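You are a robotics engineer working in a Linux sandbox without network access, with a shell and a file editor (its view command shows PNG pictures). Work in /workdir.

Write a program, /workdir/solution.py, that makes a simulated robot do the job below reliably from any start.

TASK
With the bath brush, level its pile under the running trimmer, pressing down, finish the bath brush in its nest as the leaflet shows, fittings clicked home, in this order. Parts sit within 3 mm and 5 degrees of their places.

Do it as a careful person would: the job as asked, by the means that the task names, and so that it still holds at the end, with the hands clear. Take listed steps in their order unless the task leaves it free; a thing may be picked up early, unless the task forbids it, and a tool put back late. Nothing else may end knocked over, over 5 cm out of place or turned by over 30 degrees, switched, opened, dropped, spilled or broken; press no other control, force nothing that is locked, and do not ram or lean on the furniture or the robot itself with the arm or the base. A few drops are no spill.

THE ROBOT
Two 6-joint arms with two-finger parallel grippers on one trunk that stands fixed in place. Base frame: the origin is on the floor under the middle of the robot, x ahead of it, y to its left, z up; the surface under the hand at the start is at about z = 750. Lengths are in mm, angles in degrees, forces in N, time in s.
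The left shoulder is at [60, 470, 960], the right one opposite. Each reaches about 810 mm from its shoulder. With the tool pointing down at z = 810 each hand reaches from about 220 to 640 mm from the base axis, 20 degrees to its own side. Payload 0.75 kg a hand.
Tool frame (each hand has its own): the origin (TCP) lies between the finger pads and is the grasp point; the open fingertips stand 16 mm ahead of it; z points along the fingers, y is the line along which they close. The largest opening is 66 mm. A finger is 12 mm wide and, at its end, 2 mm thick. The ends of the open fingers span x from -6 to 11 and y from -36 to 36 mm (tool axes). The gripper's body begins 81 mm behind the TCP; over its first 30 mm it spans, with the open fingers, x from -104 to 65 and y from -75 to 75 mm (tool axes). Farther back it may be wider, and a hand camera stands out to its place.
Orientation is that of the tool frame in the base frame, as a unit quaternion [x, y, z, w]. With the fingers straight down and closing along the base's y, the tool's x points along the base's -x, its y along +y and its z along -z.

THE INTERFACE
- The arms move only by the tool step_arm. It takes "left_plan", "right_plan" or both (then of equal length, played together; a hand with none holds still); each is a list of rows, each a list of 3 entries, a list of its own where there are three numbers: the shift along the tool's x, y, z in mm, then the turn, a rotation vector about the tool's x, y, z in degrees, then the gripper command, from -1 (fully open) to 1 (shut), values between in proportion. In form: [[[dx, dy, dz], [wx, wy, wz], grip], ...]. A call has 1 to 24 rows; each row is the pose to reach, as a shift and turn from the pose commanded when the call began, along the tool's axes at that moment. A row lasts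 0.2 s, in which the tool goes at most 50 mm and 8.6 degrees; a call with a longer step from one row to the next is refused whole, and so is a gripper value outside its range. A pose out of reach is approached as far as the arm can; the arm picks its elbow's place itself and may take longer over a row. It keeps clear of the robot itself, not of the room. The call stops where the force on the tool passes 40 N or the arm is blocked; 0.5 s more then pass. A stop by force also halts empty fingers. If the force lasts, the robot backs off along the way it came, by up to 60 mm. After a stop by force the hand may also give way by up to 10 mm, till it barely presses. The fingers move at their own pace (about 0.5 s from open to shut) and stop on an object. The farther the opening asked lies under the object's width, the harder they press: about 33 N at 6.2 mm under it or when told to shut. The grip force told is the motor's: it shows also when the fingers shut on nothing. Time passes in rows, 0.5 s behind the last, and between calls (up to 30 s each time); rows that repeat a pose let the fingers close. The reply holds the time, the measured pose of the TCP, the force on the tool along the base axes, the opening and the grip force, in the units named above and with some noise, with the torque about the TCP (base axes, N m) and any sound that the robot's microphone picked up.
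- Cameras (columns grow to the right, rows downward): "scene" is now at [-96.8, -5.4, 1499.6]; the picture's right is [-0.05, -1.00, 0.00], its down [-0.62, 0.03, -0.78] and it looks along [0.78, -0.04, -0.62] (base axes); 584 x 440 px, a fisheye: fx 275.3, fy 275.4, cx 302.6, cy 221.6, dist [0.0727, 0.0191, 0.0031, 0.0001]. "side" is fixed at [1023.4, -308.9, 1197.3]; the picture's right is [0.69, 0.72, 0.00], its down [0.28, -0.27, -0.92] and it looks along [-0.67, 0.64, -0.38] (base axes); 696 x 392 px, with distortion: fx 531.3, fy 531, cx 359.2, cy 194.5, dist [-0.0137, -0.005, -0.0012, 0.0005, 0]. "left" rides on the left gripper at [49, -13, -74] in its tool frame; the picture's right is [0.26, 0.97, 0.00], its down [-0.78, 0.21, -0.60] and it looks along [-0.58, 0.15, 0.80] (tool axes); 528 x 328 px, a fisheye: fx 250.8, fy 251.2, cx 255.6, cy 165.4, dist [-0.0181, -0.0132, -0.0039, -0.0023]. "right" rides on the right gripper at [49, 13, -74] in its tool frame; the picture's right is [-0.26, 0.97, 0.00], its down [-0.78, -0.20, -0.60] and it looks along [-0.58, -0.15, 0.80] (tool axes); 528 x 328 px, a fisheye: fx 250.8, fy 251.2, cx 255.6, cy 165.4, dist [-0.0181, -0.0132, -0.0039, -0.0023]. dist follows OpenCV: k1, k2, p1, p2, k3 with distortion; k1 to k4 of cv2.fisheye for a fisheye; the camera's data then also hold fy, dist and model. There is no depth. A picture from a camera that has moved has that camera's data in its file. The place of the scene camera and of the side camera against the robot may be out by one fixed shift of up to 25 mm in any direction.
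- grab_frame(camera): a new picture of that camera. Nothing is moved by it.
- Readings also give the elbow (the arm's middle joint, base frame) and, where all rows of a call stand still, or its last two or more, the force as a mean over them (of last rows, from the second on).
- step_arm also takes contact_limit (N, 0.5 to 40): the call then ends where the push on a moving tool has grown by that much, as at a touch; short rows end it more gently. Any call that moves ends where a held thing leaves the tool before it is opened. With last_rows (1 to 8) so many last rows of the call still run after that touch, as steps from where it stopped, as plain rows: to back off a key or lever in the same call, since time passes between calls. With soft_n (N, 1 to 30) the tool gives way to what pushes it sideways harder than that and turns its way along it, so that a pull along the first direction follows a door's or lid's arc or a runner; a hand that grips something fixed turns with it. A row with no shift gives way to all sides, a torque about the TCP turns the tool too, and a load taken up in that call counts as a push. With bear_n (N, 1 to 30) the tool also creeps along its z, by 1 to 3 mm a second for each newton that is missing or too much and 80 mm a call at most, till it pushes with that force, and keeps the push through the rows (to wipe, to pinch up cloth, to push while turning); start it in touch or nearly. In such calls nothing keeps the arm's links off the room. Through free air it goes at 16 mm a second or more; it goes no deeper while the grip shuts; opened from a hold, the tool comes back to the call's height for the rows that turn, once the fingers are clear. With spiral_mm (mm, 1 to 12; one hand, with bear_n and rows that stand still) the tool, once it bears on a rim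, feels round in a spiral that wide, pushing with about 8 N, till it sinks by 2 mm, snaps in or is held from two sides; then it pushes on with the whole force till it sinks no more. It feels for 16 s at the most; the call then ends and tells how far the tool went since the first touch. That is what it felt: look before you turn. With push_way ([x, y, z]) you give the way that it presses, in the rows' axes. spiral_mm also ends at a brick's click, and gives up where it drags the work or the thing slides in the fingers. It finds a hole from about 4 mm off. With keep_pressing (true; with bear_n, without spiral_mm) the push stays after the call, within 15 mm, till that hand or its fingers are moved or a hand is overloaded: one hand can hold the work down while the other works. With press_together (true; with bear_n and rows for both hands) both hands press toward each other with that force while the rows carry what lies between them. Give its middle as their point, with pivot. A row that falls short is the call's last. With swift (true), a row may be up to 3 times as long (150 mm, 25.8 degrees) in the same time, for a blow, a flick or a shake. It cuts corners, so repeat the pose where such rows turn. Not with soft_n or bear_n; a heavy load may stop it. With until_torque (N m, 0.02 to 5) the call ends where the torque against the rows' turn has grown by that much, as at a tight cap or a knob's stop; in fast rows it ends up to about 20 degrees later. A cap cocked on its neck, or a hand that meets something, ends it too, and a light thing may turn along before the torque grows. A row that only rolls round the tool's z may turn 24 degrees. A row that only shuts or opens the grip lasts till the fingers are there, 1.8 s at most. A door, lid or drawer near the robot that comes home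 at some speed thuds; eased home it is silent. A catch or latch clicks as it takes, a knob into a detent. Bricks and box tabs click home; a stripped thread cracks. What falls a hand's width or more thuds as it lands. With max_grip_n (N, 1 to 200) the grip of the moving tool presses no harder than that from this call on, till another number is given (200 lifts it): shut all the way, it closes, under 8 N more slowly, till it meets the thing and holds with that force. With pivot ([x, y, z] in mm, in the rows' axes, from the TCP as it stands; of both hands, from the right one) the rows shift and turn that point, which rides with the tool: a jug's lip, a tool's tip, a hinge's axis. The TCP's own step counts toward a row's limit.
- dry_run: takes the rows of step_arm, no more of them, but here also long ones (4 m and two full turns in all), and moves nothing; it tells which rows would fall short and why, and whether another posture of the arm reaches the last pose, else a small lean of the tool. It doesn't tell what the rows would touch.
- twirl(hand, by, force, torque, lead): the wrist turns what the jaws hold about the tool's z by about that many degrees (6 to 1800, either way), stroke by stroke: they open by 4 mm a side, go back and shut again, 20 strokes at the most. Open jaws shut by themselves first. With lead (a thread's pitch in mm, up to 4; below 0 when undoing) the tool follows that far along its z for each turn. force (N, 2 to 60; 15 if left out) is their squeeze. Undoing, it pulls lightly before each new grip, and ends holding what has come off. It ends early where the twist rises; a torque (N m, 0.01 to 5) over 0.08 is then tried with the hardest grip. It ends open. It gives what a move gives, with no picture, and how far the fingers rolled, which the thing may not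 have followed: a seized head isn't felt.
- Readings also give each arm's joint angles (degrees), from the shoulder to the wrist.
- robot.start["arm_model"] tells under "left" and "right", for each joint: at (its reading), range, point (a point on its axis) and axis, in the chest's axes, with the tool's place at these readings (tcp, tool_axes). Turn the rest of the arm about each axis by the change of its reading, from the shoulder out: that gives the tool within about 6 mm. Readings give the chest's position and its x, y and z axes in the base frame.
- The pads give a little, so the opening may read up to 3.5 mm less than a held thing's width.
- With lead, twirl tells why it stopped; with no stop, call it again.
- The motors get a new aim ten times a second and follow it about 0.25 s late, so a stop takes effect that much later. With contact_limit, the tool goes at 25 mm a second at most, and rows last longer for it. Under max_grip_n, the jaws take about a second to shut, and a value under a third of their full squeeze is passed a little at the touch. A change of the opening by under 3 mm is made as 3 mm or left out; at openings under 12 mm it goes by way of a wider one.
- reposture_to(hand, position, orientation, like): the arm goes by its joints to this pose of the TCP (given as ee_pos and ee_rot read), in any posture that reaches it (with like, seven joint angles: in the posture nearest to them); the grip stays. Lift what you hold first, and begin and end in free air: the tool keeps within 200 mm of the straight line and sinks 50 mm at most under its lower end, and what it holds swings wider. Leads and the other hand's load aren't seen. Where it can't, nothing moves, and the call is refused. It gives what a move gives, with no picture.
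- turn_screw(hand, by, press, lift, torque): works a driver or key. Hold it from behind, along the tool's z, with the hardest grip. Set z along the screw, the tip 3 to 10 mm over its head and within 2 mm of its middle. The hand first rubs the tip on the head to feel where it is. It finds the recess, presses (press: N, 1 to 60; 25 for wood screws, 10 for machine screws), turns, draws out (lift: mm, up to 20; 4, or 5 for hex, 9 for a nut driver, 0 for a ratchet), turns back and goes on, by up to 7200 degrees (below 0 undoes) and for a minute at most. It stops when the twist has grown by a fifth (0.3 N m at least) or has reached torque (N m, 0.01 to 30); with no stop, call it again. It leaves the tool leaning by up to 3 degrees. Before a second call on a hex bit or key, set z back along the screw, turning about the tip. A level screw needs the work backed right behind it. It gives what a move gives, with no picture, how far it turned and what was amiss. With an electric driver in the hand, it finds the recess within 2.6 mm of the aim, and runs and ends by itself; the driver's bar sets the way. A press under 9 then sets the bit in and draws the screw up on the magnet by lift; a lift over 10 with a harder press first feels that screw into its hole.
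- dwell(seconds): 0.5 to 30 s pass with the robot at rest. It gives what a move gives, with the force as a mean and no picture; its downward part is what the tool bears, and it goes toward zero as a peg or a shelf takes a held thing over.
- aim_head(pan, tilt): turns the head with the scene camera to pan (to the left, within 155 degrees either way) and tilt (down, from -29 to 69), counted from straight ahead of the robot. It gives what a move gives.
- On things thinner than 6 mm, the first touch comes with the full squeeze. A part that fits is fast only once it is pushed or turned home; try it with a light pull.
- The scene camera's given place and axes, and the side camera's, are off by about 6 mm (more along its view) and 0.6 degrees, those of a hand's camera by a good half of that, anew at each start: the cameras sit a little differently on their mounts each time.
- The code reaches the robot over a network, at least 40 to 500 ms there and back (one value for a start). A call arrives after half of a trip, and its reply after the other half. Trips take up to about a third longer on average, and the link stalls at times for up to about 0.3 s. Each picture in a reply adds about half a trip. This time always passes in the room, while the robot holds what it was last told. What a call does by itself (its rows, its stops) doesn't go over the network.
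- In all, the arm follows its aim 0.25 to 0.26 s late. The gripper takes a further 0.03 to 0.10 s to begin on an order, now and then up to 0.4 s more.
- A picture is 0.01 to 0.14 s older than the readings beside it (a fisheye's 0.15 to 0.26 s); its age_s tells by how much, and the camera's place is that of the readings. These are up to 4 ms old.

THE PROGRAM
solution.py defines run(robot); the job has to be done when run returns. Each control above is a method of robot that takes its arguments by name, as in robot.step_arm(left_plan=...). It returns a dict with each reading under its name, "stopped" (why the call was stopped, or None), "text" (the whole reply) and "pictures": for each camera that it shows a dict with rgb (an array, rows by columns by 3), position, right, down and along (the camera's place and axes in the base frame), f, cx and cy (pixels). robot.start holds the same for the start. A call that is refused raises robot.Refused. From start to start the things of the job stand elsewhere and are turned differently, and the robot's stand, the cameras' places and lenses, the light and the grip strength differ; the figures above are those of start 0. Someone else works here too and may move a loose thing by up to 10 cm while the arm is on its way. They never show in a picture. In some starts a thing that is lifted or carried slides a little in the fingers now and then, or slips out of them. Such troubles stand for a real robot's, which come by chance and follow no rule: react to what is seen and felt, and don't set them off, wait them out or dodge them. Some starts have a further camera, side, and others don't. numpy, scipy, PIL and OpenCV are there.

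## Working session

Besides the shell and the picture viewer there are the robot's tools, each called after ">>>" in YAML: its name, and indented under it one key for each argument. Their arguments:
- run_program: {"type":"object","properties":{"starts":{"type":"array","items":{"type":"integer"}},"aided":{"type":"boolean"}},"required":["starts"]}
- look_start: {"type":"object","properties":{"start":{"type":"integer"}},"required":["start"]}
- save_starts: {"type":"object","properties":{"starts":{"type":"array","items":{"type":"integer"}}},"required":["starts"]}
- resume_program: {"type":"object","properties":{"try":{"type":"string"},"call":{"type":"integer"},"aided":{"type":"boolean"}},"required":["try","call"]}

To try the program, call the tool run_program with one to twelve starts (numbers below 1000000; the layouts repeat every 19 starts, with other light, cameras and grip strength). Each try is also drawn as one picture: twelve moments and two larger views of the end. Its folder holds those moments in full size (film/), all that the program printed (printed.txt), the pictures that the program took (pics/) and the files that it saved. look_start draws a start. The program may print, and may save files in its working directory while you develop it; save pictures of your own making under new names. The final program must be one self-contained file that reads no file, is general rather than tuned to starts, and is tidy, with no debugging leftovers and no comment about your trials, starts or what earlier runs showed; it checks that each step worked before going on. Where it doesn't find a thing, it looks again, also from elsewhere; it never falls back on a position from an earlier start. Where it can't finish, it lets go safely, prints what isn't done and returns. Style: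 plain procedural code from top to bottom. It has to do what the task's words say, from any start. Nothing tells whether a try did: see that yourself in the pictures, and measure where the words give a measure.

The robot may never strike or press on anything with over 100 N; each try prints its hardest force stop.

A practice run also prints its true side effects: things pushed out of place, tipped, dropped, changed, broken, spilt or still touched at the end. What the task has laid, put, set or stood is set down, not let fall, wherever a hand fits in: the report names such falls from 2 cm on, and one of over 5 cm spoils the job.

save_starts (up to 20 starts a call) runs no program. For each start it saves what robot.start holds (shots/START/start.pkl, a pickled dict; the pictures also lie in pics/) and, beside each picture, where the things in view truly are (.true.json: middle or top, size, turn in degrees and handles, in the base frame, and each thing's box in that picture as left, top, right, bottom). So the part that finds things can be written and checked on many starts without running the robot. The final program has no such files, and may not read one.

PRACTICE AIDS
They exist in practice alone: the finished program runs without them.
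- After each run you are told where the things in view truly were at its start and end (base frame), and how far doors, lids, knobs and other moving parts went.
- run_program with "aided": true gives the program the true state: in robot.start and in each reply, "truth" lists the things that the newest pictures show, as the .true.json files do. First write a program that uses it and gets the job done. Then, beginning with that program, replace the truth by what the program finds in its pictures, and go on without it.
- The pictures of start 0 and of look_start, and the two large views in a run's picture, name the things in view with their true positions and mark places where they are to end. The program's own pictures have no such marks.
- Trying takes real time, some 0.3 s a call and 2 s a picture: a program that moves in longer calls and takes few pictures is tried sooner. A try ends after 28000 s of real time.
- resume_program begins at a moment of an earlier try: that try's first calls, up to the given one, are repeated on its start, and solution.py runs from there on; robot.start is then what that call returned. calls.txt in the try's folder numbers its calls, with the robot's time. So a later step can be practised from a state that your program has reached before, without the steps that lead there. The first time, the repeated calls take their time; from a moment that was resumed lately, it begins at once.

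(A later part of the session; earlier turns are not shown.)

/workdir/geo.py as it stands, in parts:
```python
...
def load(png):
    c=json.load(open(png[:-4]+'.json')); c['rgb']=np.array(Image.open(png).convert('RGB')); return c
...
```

View /workdir/v/a.png

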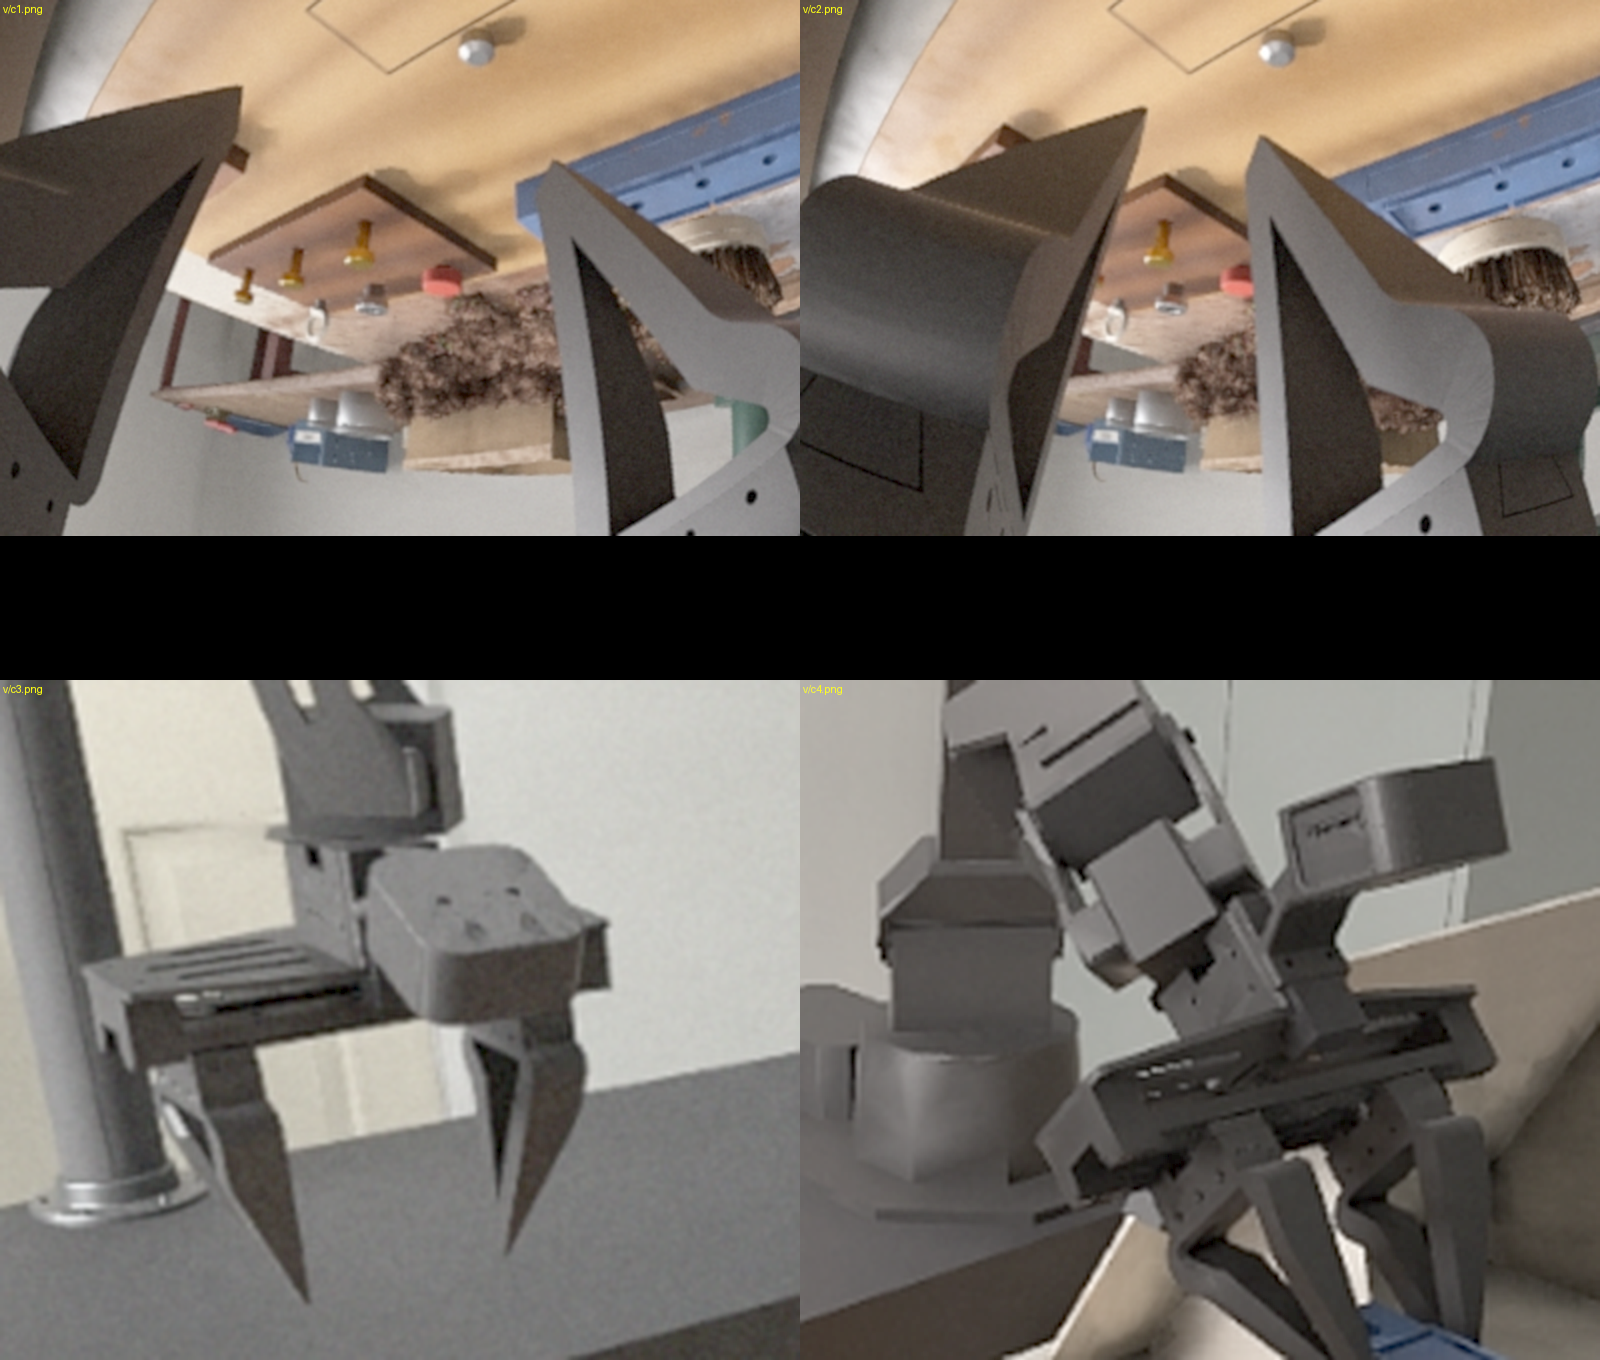

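```bash
cd /workdir; ls; cat kin.py; cat lib1.py
```

```text
crop.py
geo.py
kin.py
last.sh
lib0.py
lib1.py
mont.py
pics
runs
shots
solution.py
start0
v
vis.py
import numpy as np
from scipy.spatial.transform import Rotation as Rot
np.set_printoptions(precision=2,suppress=True,linewidth=200)
SIDE={'left':-1.0,'right':1.0}
UPPER,FORE,HAND,KINK=305.85,300.0,199.7,11.23
LO=np.array([-175,-104,2,-175,-105,-175.]); HI=np.array([175,70,178,175,126,175.])
def rot(ax,a): return Rot.from_euler(ax,a,degrees=True).as_matrix()
def Rt(yaw=0,tilt=0,roll=0): return rot('ZYZ',[yaw,180-tilt,roll])
def shoulder(h): return np.array([60,-470*SIDE[h],960.])
def fk(h,q):
    s=SIDE[h]
    U=rot('ZY',[s*q[0],q[1]+KINK]); F=rot('ZY',[s*q[0],q[1]+q[2]]); R=F@rot('ZYZ',[s*q[3],q[4],s*q[5]])
    return shoulder(h)+UPPER*U[:,2]+FORE*F[:,2]+HAND*R[:,2],R
def ik(h,p,R,flip=False):
    s=SIDE[h]; w=p-HAND*R[:,2]-shoulder(h); d=np.linalg.norm(w)
    if d>UPPER+FORE-0.5: return None
    a=np.degrees(np.arctan2(w[1],w[0])); lean=np.degrees(np.arccos(w[2]/d))
    u=np.degrees(np.arccos((UPPER**2+d*d-FORE**2)/(2*UPPER*d))); f=np.degrees(np.arccos((FORE**2+d*d-UPPER**2)/(2*FORE*d)))
    M=rot('ZY',[a,lean+f]).T@R; k=-1 if flip else 1
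    e=np.degrees([np.arctan2(k*M[1,2],k*M[0,2]),k*np.arccos(np.clip(M[2,2],-1,1)),np.arctan2(k*M[2,1],-k*M[2,0])])
    return np.array([s*a,lean-u-KINK,u+f+KINK,s*e[0],e[1],s*e[2]])
S={}
def pose(h):
    r=S['r']; return np.array(r[h+'_ee_pos'],float),Rot.from_quat(r[h+'_ee_rot']).as_matrix()
def joints(h): return np.delete(S['r'][h+'_joint angles'],2)
def extra():
    return ' | '.join(l for l in S['r']['text'].split('\n') if not l.startswith(('left_','right_','chest','head','clock')) and 'joints allow' not in l)
def show(h,tag=''):
    r=S['r']; p,R=pose(h); cp,cR=S['cmd'][h]
    a,b=ik(h,p,R),ik(h,cp,cR)
    print(tag,h[0],'t',r['clock'],'p',p,'e',(p-cp).round(1),'dq',None if a is None or b is None else a-b,'F',r[h+'_ft_force'],'w',r[h+'_width'],'q',joints(h).round(),extra())
def init(robot):
    S['robot']=robot; S['r']=robot.start
    if 'left_ee_pos' not in S['r']: S['r']=robot.dwell(seconds=0.5)
    S['cmd']={h:pose(h) for h in('left','right')}; S['g']={'left':-1,'right':-1}
def repo(h,p,R):
    q=ik(h,np.array(p,float),R)
    S['r']=S['robot'].reposture_to(hand=h,position=[float(a) for a in p],orientation=Rot.from_matrix(R).as_quat().tolist(),like=np.insert(q,2,0).tolist())
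    S['cmd'][h]=(np.array(p,float),R); show(h,'repo')
def play(h,poses,**kw):
    for i in range(0,len(poses),24):
        p0,R0=S['cmd'][h]; part=poses[i:i+24]
        rows=[[(R0.T@(p-p0)).tolist(),np.degrees(Rot.from_matrix(R0.T@R).as_rotvec()).tolist(),S['g'][h]] for p,R in part]
        S['r']=S['robot'].step_arm(**{h+'_plan':rows},**kw); S['cmd'][h]=part[-1]; show(h)
        if S['r']['stopped']: S['cmd'][h]=pose(h); return False
    return True
def go(h,p=None,R=None,g=None,v=40,w=8,hold=0,**kw):
    p0,R0=S['cmd'][h]
    p=p0 if p is None else np.array(p,float)
    if R is None: R=R0
    if g is not None: S['g'][h]=g
    rv=Rot.from_matrix(R0.T@R).as_rotvec()
    n=max(1,int(np.ceil(max(np.linalg.norm(p-p0)/v,np.degrees(np.linalg.norm(rv))/w))))
    return play(h,[(p0+(p-p0)*i/n,R0@Rot.from_rotvec(rv*i/n).as_matrix()) for i in list(range(1,n+1))+[n]*hold],**kw)
def goj(h,p,R,g=None,v=35,w=6):
    if g is not None: S['g'][h]=g
    a=ik(h,*S['cmd'][h]); b=ik(h,np.array(p,float),R); n=1
    while True:
        P=[fk(h,a+(b-a)*i/n) for i in range(n+1)]
        if all(np.linalg.norm(x[0]-y[0])<v and np.degrees(Rot.from_matrix(x[1].T@y[1]).magnitude())<w for x,y in zip(P,P[1:])): break
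        n+=1
    return play(h,P[1:])
def thing(name,r=None):
    for t in (r or S['r']).get('truth',[]):
        if t['name']==name: return t
def snap(cam,*names):
    r=S['robot'].grab_frame(camera=cam)
    for t in r.get('truth',[]):
        if any(n in t['name'] for n in names): print('   ',{k:v for k,v in t.items() if k not in('box','corners')})
    return r
```

```bash
cd /workdir; cat vis.py; cat geo.py; cat crop.py mont.py last.sh; ls runs runs/*
```

```text
import numpy as np, cv2
from scipy.spatial import ConvexHull
from scipy.spatial.transform import Rotation as Rot

def frame(p=(0,0,0),R=None):
    T=np.eye(4); T[:3,3]=p
    if R is not None: T[:3,:3]=R
    return T
def flat(x,y,z=0.,yaw=0.): return frame((x,y,z),Rot.from_euler('z',yaw,degrees=True).as_matrix())
def nudge(d): return frame(d[:3],Rot.from_rotvec(d[3:6],degrees=True).as_matrix())
def gap(T): return np.r_[T[:3,3],Rot.from_matrix(T[:3,:3]).as_rotvec(degrees=True)]
def put(T,P): return np.asarray(P,float)@T[:3,:3].T+T[:3,3]
inv=np.linalg.inv
def cam_frame(c): return frame(c['position'],Rot.from_matrix(np.array([c['right'],c['down'],c['along']],float).T).as_matrix())
def project(c,X):
    k=c['dist']
    if c['model']!='fisheye':
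        a,b=X[...,0]/X[...,2],X[...,1]/X[...,2]; r2=np.minimum(a*a+b*b,2); s=1+k[0]*r2+k[1]*r2**2+k[4]*r2**3
        return np.stack([c['f']*(a*s+2*k[2]*a*b+k[3]*(r2+2*a*a))+c['cx'],c['fy']*(b*s+k[2]*(r2+2*b*b)+2*k[3]*a*b)+c['cy']],-1)
    r=np.hypot(X[...,0],X[...,1])+1e-9; t=np.minimum(np.arctan2(r,X[...,2]),1.35); t2=t*t
    d=t*(1+t2*(k[0]+t2*(k[1]+t2*(k[2]+t2*k[3]))))/r
    return np.stack([c['f']*X[...,0]*d+c['cx'],c['fy']*X[...,1]*d+c['cy']],-1)
def rays(c,uv):
    uv=np.asarray(uv,float); k=c['dist']; x=(uv[...,0]-c['cx'])/c['f']; y=(uv[...,1]-c['cy'])/c['fy']
    d=np.hypot(x,y)+1e-9; t=d
    for _ in range(12):
        t2=np.minimum(t*t,1.8); t=d/(1+t2*(k[0]+t2*(k[1]+t2*(k[2]+t2*k[3]))))
    return np.stack([x/d*np.sin(t),y/d*np.sin(t),np.cos(t)],-1)

def ring(r,z,x=0.,y=0.,n=32):
    a=np.arange(n)*2*np.pi/n; return np.c_[x+r*np.cos(a),y+r*np.sin(a),np.full(n,float(z))]
def rect(x0,x1,y0,y1,z): return np.array([[x0,y0,z],[x1,y0,z],[x1,y1,z],[x0,y1,z]],float)
def solid(tone,*pts):
    v=np.vstack(pts); h=ConvexHull(v); e=[]; faces=[]
    for f,(s,nb) in enumerate(zip(h.simplices,h.neighbors)):
        for k,g in enumerate(nb):
            if g>f and h.equations[f,:3]@h.equations[g,:3]<0.99999: e.append(np.delete(s,k)); faces.append(h.equations[[f,g]])
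    return dict(tone=tone,v=v,e=np.array(e),faces=np.array(faces),planes=np.unique(h.equations.round(5),axis=0))
def box(tone,x0,x1,y0,y1,z0,z1): return solid(tone,rect(x0,x1,y0,y1,z0),rect(x0,x1,y0,y1,z1))
def post(tone,r,z0,z1,x=0.,y=0.): return solid(tone,ring(r,z0,x,y),ring(r,z1,x,y))
def mark(tone,v,closed=True):
    i=np.arange(len(v)-(not closed)); return dict(tone=tone,v=np.asarray(v,float),e=np.c_[i,(i+1)%len(v)])
TONES={'any':(0,0,0),'line':(0,0,0),'dark':(-.5,-.5,-.5),'light':(.3,.5,.7),'blue':(-1.,0,1.),'wood':(1.,0,-1.),'red':(1.,-1.,0),'brass':(0,1.,-1.),'green':(-1.5,1.5,0),'grey':(-1.,0,1.3)}
def hidden(part,eye,P):
    n,d=part['planes'][:,:3],part['planes'][:,3]+0.15
    a=n@eye+d; b=(P-eye)@n.T
    with np.errstate(divide='ignore',invalid='ignore'): t=-a/b
    return np.where(b<0,t,0).max(1)<np.where(b>0,t,1).min(1)
def outline(c,models,poses,step=4.0):
    """poses: name -> object in camera frame"""
    out={k:[] for k in('P','name','part','ijt','uv','n','tone','X')}
    for name,T in poses.items():
        eye=inv(T)[:3,3]
        for k,part in enumerate(models[name]):
            if part['tone'] is None: continue
            e=part['e']; v=part['v']
            if 'faces' in part:
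                s=part['faces']@np.r_[eye,1]>0; e=e[s[:,0]!=s[:,1]]
            if not len(e): continue
            t=np.linspace(0,1,17); fine=v[e[:,0],None]*(1-t)[:,None]+v[e[:,1],None]*t[:,None]-eye
            fine/=np.linalg.norm(fine,axis=2,keepdims=True)
            arc=np.r_[0,np.cumsum(np.linalg.norm(np.diff(fine,axis=1),axis=2))]*c['f']
            at=np.interp(np.arange(step/2,arc[-1],step),arc,np.arange(len(arc))/16)
            i=at.astype(int); t=(at-i)[:,None]; a,b=v[e[i,0]],v[e[i,1]]; P=a*(1-t)+b*t
            X=put(T,P); uv=project(c,X); d=project(c,put(T,P+(b-a)*1e-3))-uv
            n=np.c_[d[:,1],-d[:,0]]/(np.linalg.norm(d,axis=1)[:,None]+1e-12)
            n*=-np.sign(((project(c,put(T,P+(v.mean(0)-P)*1e-3))-uv)*n).sum(1)+1e-15)[:,None]
            for key,val in zip(out,(P,[name]*len(P),[k]*len(P),np.c_[e[i],t],uv,n,[part['tone']]*len(P),X)):
                if len(P): out[key].append(val)
    out={k:np.concatenate(v) for k,v in out.items()}
    X,uv=out['X'],out['uv']; H,W=c['rgb'].shape[:2]
    ok=(X[:,2]>0.58*np.linalg.norm(X,axis=1))&(uv>4).all(1)&(uv<(W-5,H-5)).all(1)
    for name,T in poses.items():
        Ti=inv(T); Q=put(Ti,X)
        for part in models[name]:
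            if 'planes' in part and ok.any(): ok[ok]=~hidden(part,Ti[:3,3],Q[ok])
    return {k:v[ok] for k,v in out.items()}
def edges(c,o,reach):
    """offset along the normal to the best edge, and its strength"""
    if 'img' not in c: c['img']=cv2.GaussianBlur(c['rgb'].astype(np.float32),(0,0),0.7)
    s=np.arange(-reach-2,reach+2.01,0.5); n=o['n']; tang=n[:,::-1]*(1,-1); prof=0
    for k in(-1.5,0,1.5):
        m=((o['uv']+k*tang)[:,None]+s[:,None]*n[:,None]).astype(np.float32)
        prof=prof+cv2.remap(c['img'],m[...,0],m[...,1],cv2.INTER_LINEAR,borderMode=cv2.BORDER_REPLICATE)/3
    fall=prof[:,2:-6]-prof[:,6:-2]; s=s[4:-4]
    sig=(fall*np.array([TONES[t] for t in o['tone']])[:,None]).sum(2)
    m=o['tone']=='any'; sig[m]=np.linalg.norm(fall[m],axis=2)
    m=o['tone']=='line'; L=prof[m].sum(2); sig[m]=np.minimum(L[:,:-8],L[:,8:])-L[:,4:-4]
    sig/=prof.mean((1,2))[:,None]+30
    peak=(sig[:,1:-1]>=sig[:,:-2])&(sig[:,1:-1]>sig[:,2:])
    score=np.sqrt(np.maximum(sig[:,1:-1],0))*peak*np.exp(-0.5*(s[1:-1]/reach)**2)
    j=score.argmax(1)+1; r=np.arange(len(j)); a,b,d=sig[r,j-1],sig[r,j],sig[r,j+1]
    off=s[j]+0.25*np.clip((a-d)/np.minimum(a-2*b+d,-1e-9),-1,1)
    return off,np.clip((b-0.04)/0.10,0,1)*(score.max(1)>0)
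def draw(c,o,k=2,off=None,w=None):
    im=cv2.resize(np.ascontiguousarray(c['rgb']),None,fx=k,fy=k,interpolation=cv2.INTER_CUBIC)
    for i,p in enumerate(o['uv']):
        col=(0,255,0) if off is None or (abs(off[i])<1 and w[i]>0.3) else (255,0,255)
        cv2.circle(im,tuple(np.round(((p+.5)*k-.5)*8).astype(int)),7,col,-1,cv2.LINE_AA,3)
    return im
import numpy as np, cv2, json, pickle
from scipy.spatial.transform import Rotation as Rot
from PIL import Image
np.set_printoptions(precision=2,suppress=True,linewidth=160)
def load(png):
    c=json.load(open(png[:-4]+'.json')); c['rgb']=np.array(Image.open(png).convert('RGB')); return c
def camR(c): return np.array([c['right'],c['down'],c['along']],float).T
def proj_c(c,X):
    X=np.atleast_2d(X); k=c['dist']
    if c['model']=='fisheye':
        r=np.hypot(X[:,0],X[:,1])+1e-9; t=np.arctan2(r,X[:,2]); d=t*(1+k[0]*t**2+k[1]*t**4+k[2]*t**6+k[3]*t**8)
        x,y=X[:,0]*d/r,X[:,1]*d/r
    else:
        a,b=X[:,0]/X[:,2],X[:,1]/X[:,2]; r2=a*a+b*b; s=1+k[0]*r2+k[1]*r2**2+k[4]*r2**3
        x=a*s+2*k[2]*a*b+k[3]*(r2+2*a*a); y=b*s+k[2]*(r2+2*b*b)+2*k[3]*a*b
    return np.c_[c['f']*x+c['cx'],c['fy']*y+c['cy']]
def proj(c,P): return proj_c(c,(np.atleast_2d(P)-np.array(c['position']))@camR(c))
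def ray_c(c,uv):
    uv=np.atleast_2d(np.array(uv,float)); k=c['dist']
    x=(uv[:,0]-c['cx'])/c['f']; y=(uv[:,1]-c['cy'])/c['fy']
    if c['model']=='fisheye':
        d=np.hypot(x,y)+1e-9; t=d.copy()
        for _ in range(20): t=d/(1+k[0]*t**2+k[1]*t**4+k[2]*t**6+k[3]*t**8)
        return np.c_[x/d*np.sin(t),y/d*np.sin(t),np.cos(t)]
    K=np.array([[c['f'],0,c['cx']],[0,c['fy'],c['cy']],[0,0,1]])
    p=cv2.undistortPoints(uv[:,None],K,np.array(k,float))[:,0]
    v=np.c_[p,np.ones(len(p))]; return v/np.linalg.norm(v,axis=1)[:,None]
def ray(c,uv): return ray_c(c,uv)@camR(c).T
def onz(c,uv,z):
    d=ray(c,uv); p=np.array(c['position']); return p+d*((z-p[2])/d[:,2])[:,None]
def tri(obs):
    A=np.zeros((3,3)); b=np.zeros(3)
    for c,uv in obs:
        d=ray(c,uv)[0]; M=np.eye(3)-np.outer(d,d); A+=M; b+=M@np.array(c['position'])
    X=np.linalg.solve(A,b); return X,[float(np.round(np.linalg.norm(proj(c,X)[0]-uv),1)) for c,uv in obs]
import sys
from PIL import Image
# crop.py src dst x0 y0 x1 y1 scale
s,d=sys.argv[1:3]
im=Image.open(s).convert('RGB')
if len(sys.argv)>4:
    b=[int(a) for a in sys.argv[3:7]]; k=float(sys.argv[7]); im=im.crop(b)
else: k=float(sys.argv[3])
im.resize((int(im.width*k),int(im.height*k)),Image.LANCZOS).save(d)
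import sys
from PIL import Image, ImageDraw
# mont.py dst cols scale files...
d=sys.argv[1]; c=int(sys.argv[2]); k=float(sys.argv[3]); fs=sys.argv[4:]
ims=[Image.open(f).convert('RGB') for f in fs]
ims=[i.resize((int(i.width*k),int(i.height*k)),Image.LANCZOS) for i in ims]
w=max(i.width for i in ims); h=max(i.height for i in ims)
M=Image.new('RGB',(w*c,h*((len(ims)+c-1)//c)))
for n,i in enumerate(ims):
    ImageDraw.Draw(i).text((3,3),fs[n][-32:],fill=(255,255,0))
    M.paste(i,(n%c*w,n//c*h))
M.save(d)
ls -d runs/*/ | sort | tail -1
runs:
002_start1
003_start0
004_start9
005_start9
006_start9
007_start9
008_start9
009_start9

runs/002_start1:
pics

runs/003_start0:
calls.txt
film
film.png
pics
printed.txt
solution.py

runs/004_start9:
calls.txt
film
film.png
pics
printed.txt
solution.py

runs/005_start9:
calls.txt
film
film.png
pics
printed.txt
solution.py

runs/006_start9:
calls.txt
film
film.png
pics
printed.txt
solution.py

runs/007_start9:
calls.txt
film
film.png
pics
printed.txt
solution.py

runs/008_start9:
calls.txt
film
film.png
pics
printed.txt
solution.py

runs/009_start9:
calls.txt
film
film.png
pics
printed.txt
solution.py
```

```bash
cd /workdir; python crop.py start0/pics/000_scene.png v/a.png 2; python crop.py start0/pics/000_side.png v/b.png 2; cat shots/0/pics/000_scene.true.json | python -c "
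import json,sys
d=json.load(sys.stdin)
for t in (d if isinstance(d,list) else d.get('things',d)): print(t)
"; ls shots/0 shots/0/pics
```

```text
{'name': 'bath brush', 'centre': [465.0, 252.0, 789.0], 'size': [238.0, 84.0, 46.0], 'yaw': -89.0, 'tilt': 0, 'foot_top_z': [766.0, 812.0], 'box': [171, 271, 248, 304]}
{'name': 'work board', 'centre': [414.0, 163.0, 762.0], 'size': [460.0, 220.0, 24.0], 'yaw': -89.0, 'tilt': 0, 'foot_top_z': [750.0, 774.0], 'box': [155, 271, 312, 344]}
{'name': 'wooden grip', 'centre': [362.0, 18.0, 771.0], 'size': [84.0, 24.0, 11.0], 'yaw': -89.0, 'tilt': 0, 'foot_top_z': [766.0, 777.0], 'box': [268, 311, 297, 321]}
{'name': 'brass rivet', 'centre': [431.0, 69.0, 780.0], 'size': [12.0, 12.0, 28.0], 'yaw': -89.0, 'tilt': 0, 'foot_top_z': [766.0, 794.0]}
{'name': 'brass rivet', 'centre': [432.0, 19.0, 780.0], 'size': [12.0, 12.0, 28.0], 'yaw': -89.0, 'tilt': 0, 'foot_top_z': [766.0, 794.0]}
{'name': 'brass rivet', 'centre': [432.0, -31.0, 780.0], 'size': [12.0, 12.0, 28.0], 'yaw': -89.0, 'tilt': 0, 'foot_top_z': [766.0, 794.0]}
{'name': 'red thumb pad', 'centre': [486.0, 70.0, 776.0], 'size': [20.0, 20.0, 20.0], 'yaw': -89.0, 'tilt': 0, 'foot_top_z': [766.0, 786.0]}
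{'name': 'steel eyelet', 'centre': [487.0, 20.0, 777.0], 'size': [18.0, 18.0, 23.0], 'yaw': -89.0, 'tilt': 0, 'foot_top_z': [766.0, 789.0]}
{'name': 'white hanging loop', 'centre': [487.0, -31.0, 784.0], 'size': [23.0, 12.0, 36.0], 'yaw': -89.0, 'tilt': 0, 'foot_top_z': [766.0, 802.0]}
{'name': 'rough brush', 'centre': [646.0, 331.0, 911.0], 'size': [84.0, 84.0, 46.0], 'yaw': 60.0, 'tilt': 0, 'foot_top_z': [888.0, 934.0], 'box': [177, 210, 204, 236]}
{'name': 'fibre wad', 'centre': [583.0, 38.0, 754.0], 'corners': [[602.0, 40.0, 753.0], [574.0, 53.0, 753.0], [564.0, 36.0, 754.0], [591.0, 23.0, 754.0]], 'top_z': 761.0, 'box': [272, 262, 282, 272]}
{'name': 'rough brush', 'centre': [644.0, 330.0, 865.0], 'size': [84.0, 84.0, 46.0], 'yaw': 10.0, 'tilt': 0, 'foot_top_z': [842.0, 888.0], 'box': [180, 224, 206, 245]}
{'name': 'fibre wad', 'centre': [593.0, 87.0, 754.0], 'corners': [[601.0, 99.0, 754.0], [584.0, 101.0, 752.0], [582.0, 79.0, 755.0], [606.0, 80.0, 754.0]], 'top_z': 760.0, 'box': [259, 259, 267, 268]}
{'name': 'matted fibre clump', 'centre': [631.0, 11.0, 757.0], 'size': [54.0, 36.0, 15.0], 'yaw': -90.0, 'tilt': 0, 'foot_top_z': [750.0, 765.0]}
{'name': 'rough brush', 'centre': [642.0, 329.0, 819.0], 'size': [84.0, 84.0, 46.0], 'yaw': -40.0, 'tilt': 0, 'foot_top_z': [796.0, 842.0], 'box': [186, 233, 210, 256]}
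{'name': 'fibre wad', 'centre': [643.0, -36.0, 756.0], 'corners': [[655.0, -42.0, 758.0], [650.0, -26.0, 754.0], [631.0, -28.0, 756.0], [633.0, -46.0, 754.0]], 'top_z': 764.0}
shots/0:
pics
start.pkl

shots/0/pics:
000_left.json
000_left.png
000_left.true.json
000_right.json
000_right.png
000_right.true.json
000_scene.json
000_scene.png
000_scene.true.json
000_side.json
000_side.png
000_side.true.json
```

View /workdir/v/a.png

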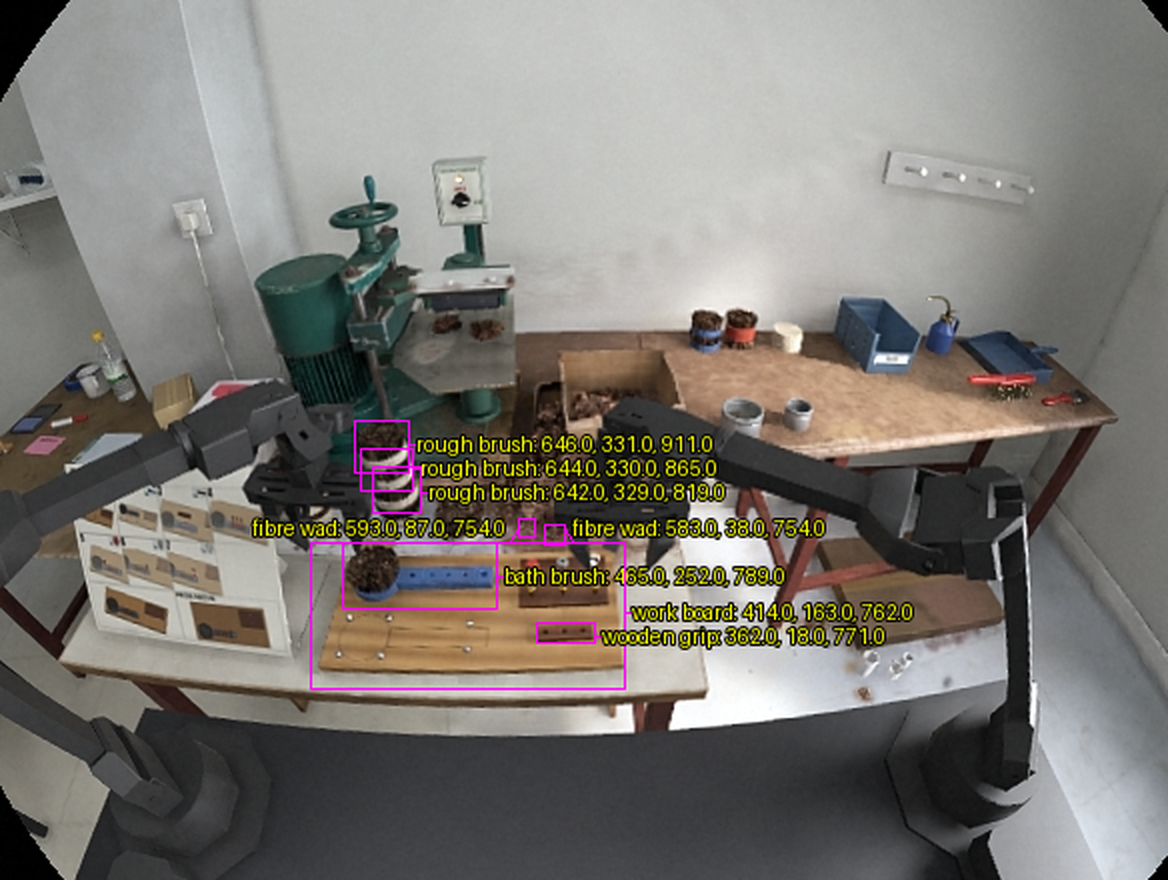

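View /workdir/v/b.png

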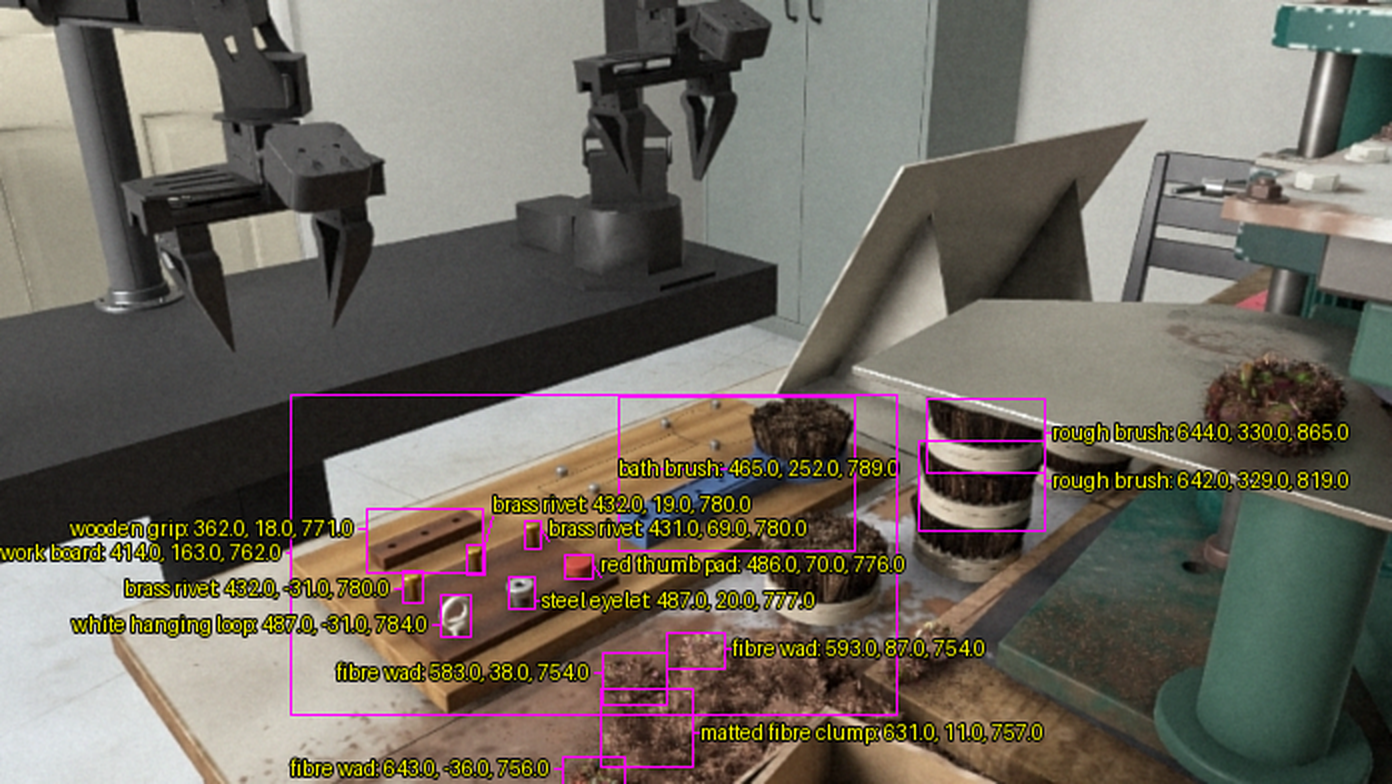

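```bash
cd /workdir; ls runs/004_start9/pics | grep png | tr '\n' ' '; ls runs/009_start9/pics | grep png | tr '\n' ' '; cd runs/004_start9/pics; python ../../../mont.py ../../../v/a.png 3 1.2 004_left.png 008_left.png 011_left.png 015_left.png 018_left.png 022_left.png 025_left.png 029_left.png 033_left.png 036_left.png 040_left.png 043_left.png; cd ../../..; sed -n '/^def run/,$p' runs/009_start9/solution.py; cut -c1-260 runs/009_start9/printed.txt | head -60
```

```text
000_left.png 000_right.png 000_scene.png 000_side.png 004_left.png 008_left.png 011_left.png 015_left.png 018_left.png 022_left.png 025_left.png 029_left.png 033_left.png 036_left.png 040_left.png 043_left.png 047_left.png 052_right.png 055_right.png 059_right.png 062_right.png 066_right.png 069_right.png 073_right.png 076_right.png 080_right.png 083_right.png 087_right.png 090_right.png 094_scene.png 034_right.png 040_right.png 047_right.png 054_right.png 059_right.png 066_right.png 074_right.png 081_right.png 087_right.png def run(robot):
    init(robot); h='left'; T=42
    S['cmd'][h]=(np.array([600,170,1010.]),Rt(-8,T+5)); S['g'][h]=1
    repo('right',[605,5,1062],Rt(55,70))
    for x in (600,640,655,670,685,700,712,712):
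        go(h,[x,180,1005],v=5,hold=2); S['r']=robot.dwell(seconds=0.5); print('   ',thing('bath brush')['centre'])
        go(h,[500,175,1008],v=10,hold=2); snap('right','bath')
    print(' '*3000)
repo r t 35.1 p [ 604.6    4.5 1048. ] e [ -0.4  -0.5 -14. ] dq [-0.12  0.69  0.41 -0.37  0.75  0.3 ] F [-3.0, -2.6, 1.9] w 65.9 q [ 36.  42.  52.  45.  26. -49.] 
 l t 36.7 p [ 597.6  167.9 1008.3] e [ -2.4 -12.1   3.3] dq [ 1.07  0.34 -0.86 -0.21 -0.17 -0.13] F [5.9, -7.3, 9.6] w 33.8 q [ 35.  26.  75. -32.  38.  44.] 
    [686.0, 154.0, 1014.0]
 l t 41.2 p [ 503.6  176.3 1000.9] e [ 3.6  1.3 -7.1] dq [-0.35  1.01 -0.22 -0.32 -0.16 -0.37] F [7.0, -4.7, 3.9] w 33.8 q [ 43.  13.  97. -43.  38.  61.] 
    {'name': 'bath brush', 'centre': [591.0, 165.0, 1014.0], 'size': [238.0, 84.0, 46.0], 'yaw': 174.0, 'tilt': 5, 'foot_top_z': [980.0, 1047.0]}
 l t 46.9 p [ 611.4  173.4 1008.1] e [-4.5 -5.7  2.6] dq [ 0.72 -0.45  0.38 -0.39 -0.09 -0.19] F [-8.9, 3.8, 5.9] w 33.8 q [ 34.  28.  72. -30.  40.  41.] 
 l t 49.0 p [ 629.8  165.7 1007.9] e [-10.2 -14.3   2.9] dq [ 1.6  -0.74  0.82 -0.33 -0.18  0.32] F [-12.6, 4.3, 6.3] w 33.8 q [ 33.  33.  64. -27.  42.  37.] 
    [718.0, 152.0, 1013.0]
 l t 54.2 p [ 503.8  176.8 1000.9] e [ 3.8  1.8 -7.1] dq [-0.4   1.   -0.19 -0.34 -0.16 -0.28] F [6.9, -4.2, 4.2] w 33.8 q [ 42.  13.  97. -43.  38.  61.] 
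    {'name': 'bath brush', 'centre': [591.0, 166.0, 1014.0], 'size': [238.0, 84.0, 46.0], 'yaw': 174.0, 'tilt': 5, 'foot_top_z': [980.0, 1047.0]}
 l t 60.0 p [ 608.4  167.5 1007.9] e [ -7.9 -11.2   2.1] dq [ 1.31 -0.4   0.27 -0.18  0.18  0.08] F [-11.5, 5.0, 7.2] w 33.8 q [ 35.  28.  71. -29.  40.  41.] 
 l t 62.6 p [ 645.1  163.1 1008. ] e [ -9.9 -16.9   3. ] dq [ 1.72 -0.41  0.2  -0.01  0.13 -0.24] F [-12.0, 3.1, 6.7] w 33.8 q [ 33.  36.  59. -24.  43.  34.] 
    [733.0, 149.0, 1014.0]
 l t 68.1 p [ 504.   176.7 1001. ] e [ 4.   1.7 -7. ] dq [-0.41  1.03 -0.26 -0.3  -0.14 -0.33] F [7.0, -5.0, 3.6] w 33.8 q [ 42.  13.  97. -43.  38.  61.] 
    {'name': 'bath brush', 'centre': [591.0, 166.0, 1014.0], 'size': [238.0, 84.0, 46.0], 'yaw': 174.0, 'tilt': 5, 'foot_top_z': [981.0, 1047.0]}
 l t 73.3 p [ 581.5  171.4 1008. ] e [-35.1  -7.    2.1] dq [ 2.96 -4.55  6.27 -2.03  1.37  3.69] F [3.0, -2.9, 2.9] w 33.8 q [ 36.  24.  77. -31.  41.  45.] stops so far: 1, the hardest at 45 N | stopped in row 22 (left hand): the force on the tool passed its
    [670.0, 160.0, 1014.0]
 l t 77.4 p [ 504.3  177.8 1006.9] e [ 4.3  2.8 -1.1] dq [-0.48  0.32 -0.01 -0.85 -0.46  0.3 ] F [7.4, -5.4, 2.0] w 33.8 q [ 42.  13.  96. -41.  39.  59.] stops so far: 1, the hardest at 45 N
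    {'name': 'bath brush', 'centre': [593.0, 166.0, 1013.0], 'size': [238.0, 84.0, 46.0], 'yaw': 174.0, 'tilt': 0, 'foot_top_z': [989.0, 1037.0]}
 l t 83.1 p [ 611.9  175.3 1008.5] e [-4.9 -2.9  2.4] dq [ 0.48 -0.92  1.26 -0.42 -0.64  0.55] F [-11.0, 5.8, -1.7] w 33.8 q [ 34.  29.  70. -28.  42.  39.] stops so far: 1, the hardest at 45 N
 l t 87.0 p [ 677.8  167.4 1008.5] e [ -7.2 -12.6   3.5] dq [ 1.17 -0.55  0.42  0.15 -0.11 -0.  ] F [-14.4, 7.4, -1.8] w 33.8 q [ 30.  45.  42. -19.  52.  27.] stops so far: 1, the hardest at 45 N
    [766.0, 156.0, 1013.0]
 l t 93.0 p [ 504.1  177.  1007. ] e [ 4.1  2.  -1. ] dq [-0.41  0.33 -0.03 -0.87 -0.54  0.4 ] F [8.3, -5.4, 1.2] w 33.8 q [ 42.  12.  96. -41.  39.  59.] stops so far: 1, the hardest at 45 N
    {'name': 'bath brush', 'centre': [592.0, 166.0, 1013.0], 'size': [238.0, 84.0, 46.0], 'yaw': 174.0, 'tilt': 0, 'foot_top_z': [990.0, 1037.0]}
 l t 98.8 p [ 612.8  174.7 1009.1] e [-4.3 -3.2  2.9] dq [ 0.47 -0.77  0.92 -0.32 -0.48  0.41] F [-10.6, 6.6, -1.7] w 33.8 q [ 34.  29.  69. -28.  42.  39.] stops so far: 1, the hardest at 45 N
 l t 103.3 p [ 696.4  173.4 1008.5] e [-3.6 -6.6  3.5] dq [ 0.67 -0.49  0.43 -0.29 -0.22  0.26] F [-15.9, 8.5, -2.1] w 33.8 q [ 29.  51.  31. -18.  56.  24.] stops so far: 1, the hardest at 45 N
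    [784.0, 163.0, 1013.0]
 l t 109.7 p [ 504.6  176.9 1006.9] e [ 4.6  1.9 -1.1] dq [-0.42  0.4  -0.05 -1.05 -0.63  0.54] F [7.4, -5.1, 2.2] w 33.8 q [ 42.  13.  96. -41.  39.  59.] stops so far: 1, the hardest at 45 N
    {'name': 'bath brush', 'centre': [593.0, 166.0, 1013.0], 'size': [238.0, 84.0, 46.0], 'yaw': 174.0, 'tilt': 0, 'foot_top_z': [989.0, 1037.0]}
 l t 115.4 p [ 614.2  174.  1008.5] e [-4.1 -3.8  2.2] dq [ 0.54 -0.66  0.87 -0.5  -0.5   0.46] F [-9.0, 5.8, -1.9] w 33.8 q [ 34.  30.  69. -28.  42.  39.] stops so far: 1, the hardest at 45 N
 l t 120.3 p [ 704.4  170.5 1009.3] e [-7.6 -9.5  4.3] dq None F [-9.0, 3.1, 3.1] w 33.8 q [ 29.  59.  15. -16.  64.  21.] stops so far: 1, the hardest at 45 N
    [790.0, 161.0, 1013.0]
 l t 127.0 p [ 504.8  177.  1007.4] e [ 4.8  2.  -0.6] dq [-0.47  0.4  -0.21 -0.74 -0.5   0.21] F [7.7, -5.0, 1.5] w 33.8 q [ 42.  13.  96. -41.  39.  58.] stops so far: 1, the hardest at 45 N
    {'name': 'bath brush', 'centre': [593.0, 166.0, 1013.0], 'size': [238.0, 84.0, 46.0], 'yaw': 174.0, 'tilt': 0, 'foot_top_z': [990.0, 1036.0]}
 l t 132.7 p [ 614.   175.6 1009. ] e [-4.3 -2.2  2.7] dq [ 0.39 -0.88  1.14 -0.36 -0.56  0.27] F [-9.5, 6.3, -1.9] w 33.8 q [ 34.  29.  69. -27.  42.  39.] stops so far: 1, the hardest at 45 N
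 l t 137.2 p [ 704.3  170.4 1009.3] e [-7.7 -9.6  4.3] dq None F [-9.3, 3.1, 2.1] w 33.8 q [ 29.  58.  15. -16.  63.  21.] left hand out of reach, approached as far as the arm can: row 19 (row 19: the arm is stretched; short by 3.0 mm and 0.0 degrees) | stops 
    [790.0, 161.0, 1013.0]
 l t 143.8 p [ 500.1  177.3 1007.4] e [ 0.1  2.3 -0.6] dq [-0.06 -0.25  0.73 -1.2  -0.45  0.97] F [8.3, -5.8, 2.7] w 33.8 q [ 43.  12.  96. -41.  39.  59.] stops so far: 1, the hardest at 45 N
    {'name': 'bath brush', 'centre': [589.0, 166.0, 1013.0], 'size': [238.0, 84.0, 46.0], 'yaw': 174.0, 'tilt': 0, 'foot_top_z': [990.0, 1036.0]}
                                                                                                                                                                                                                                                                    
```

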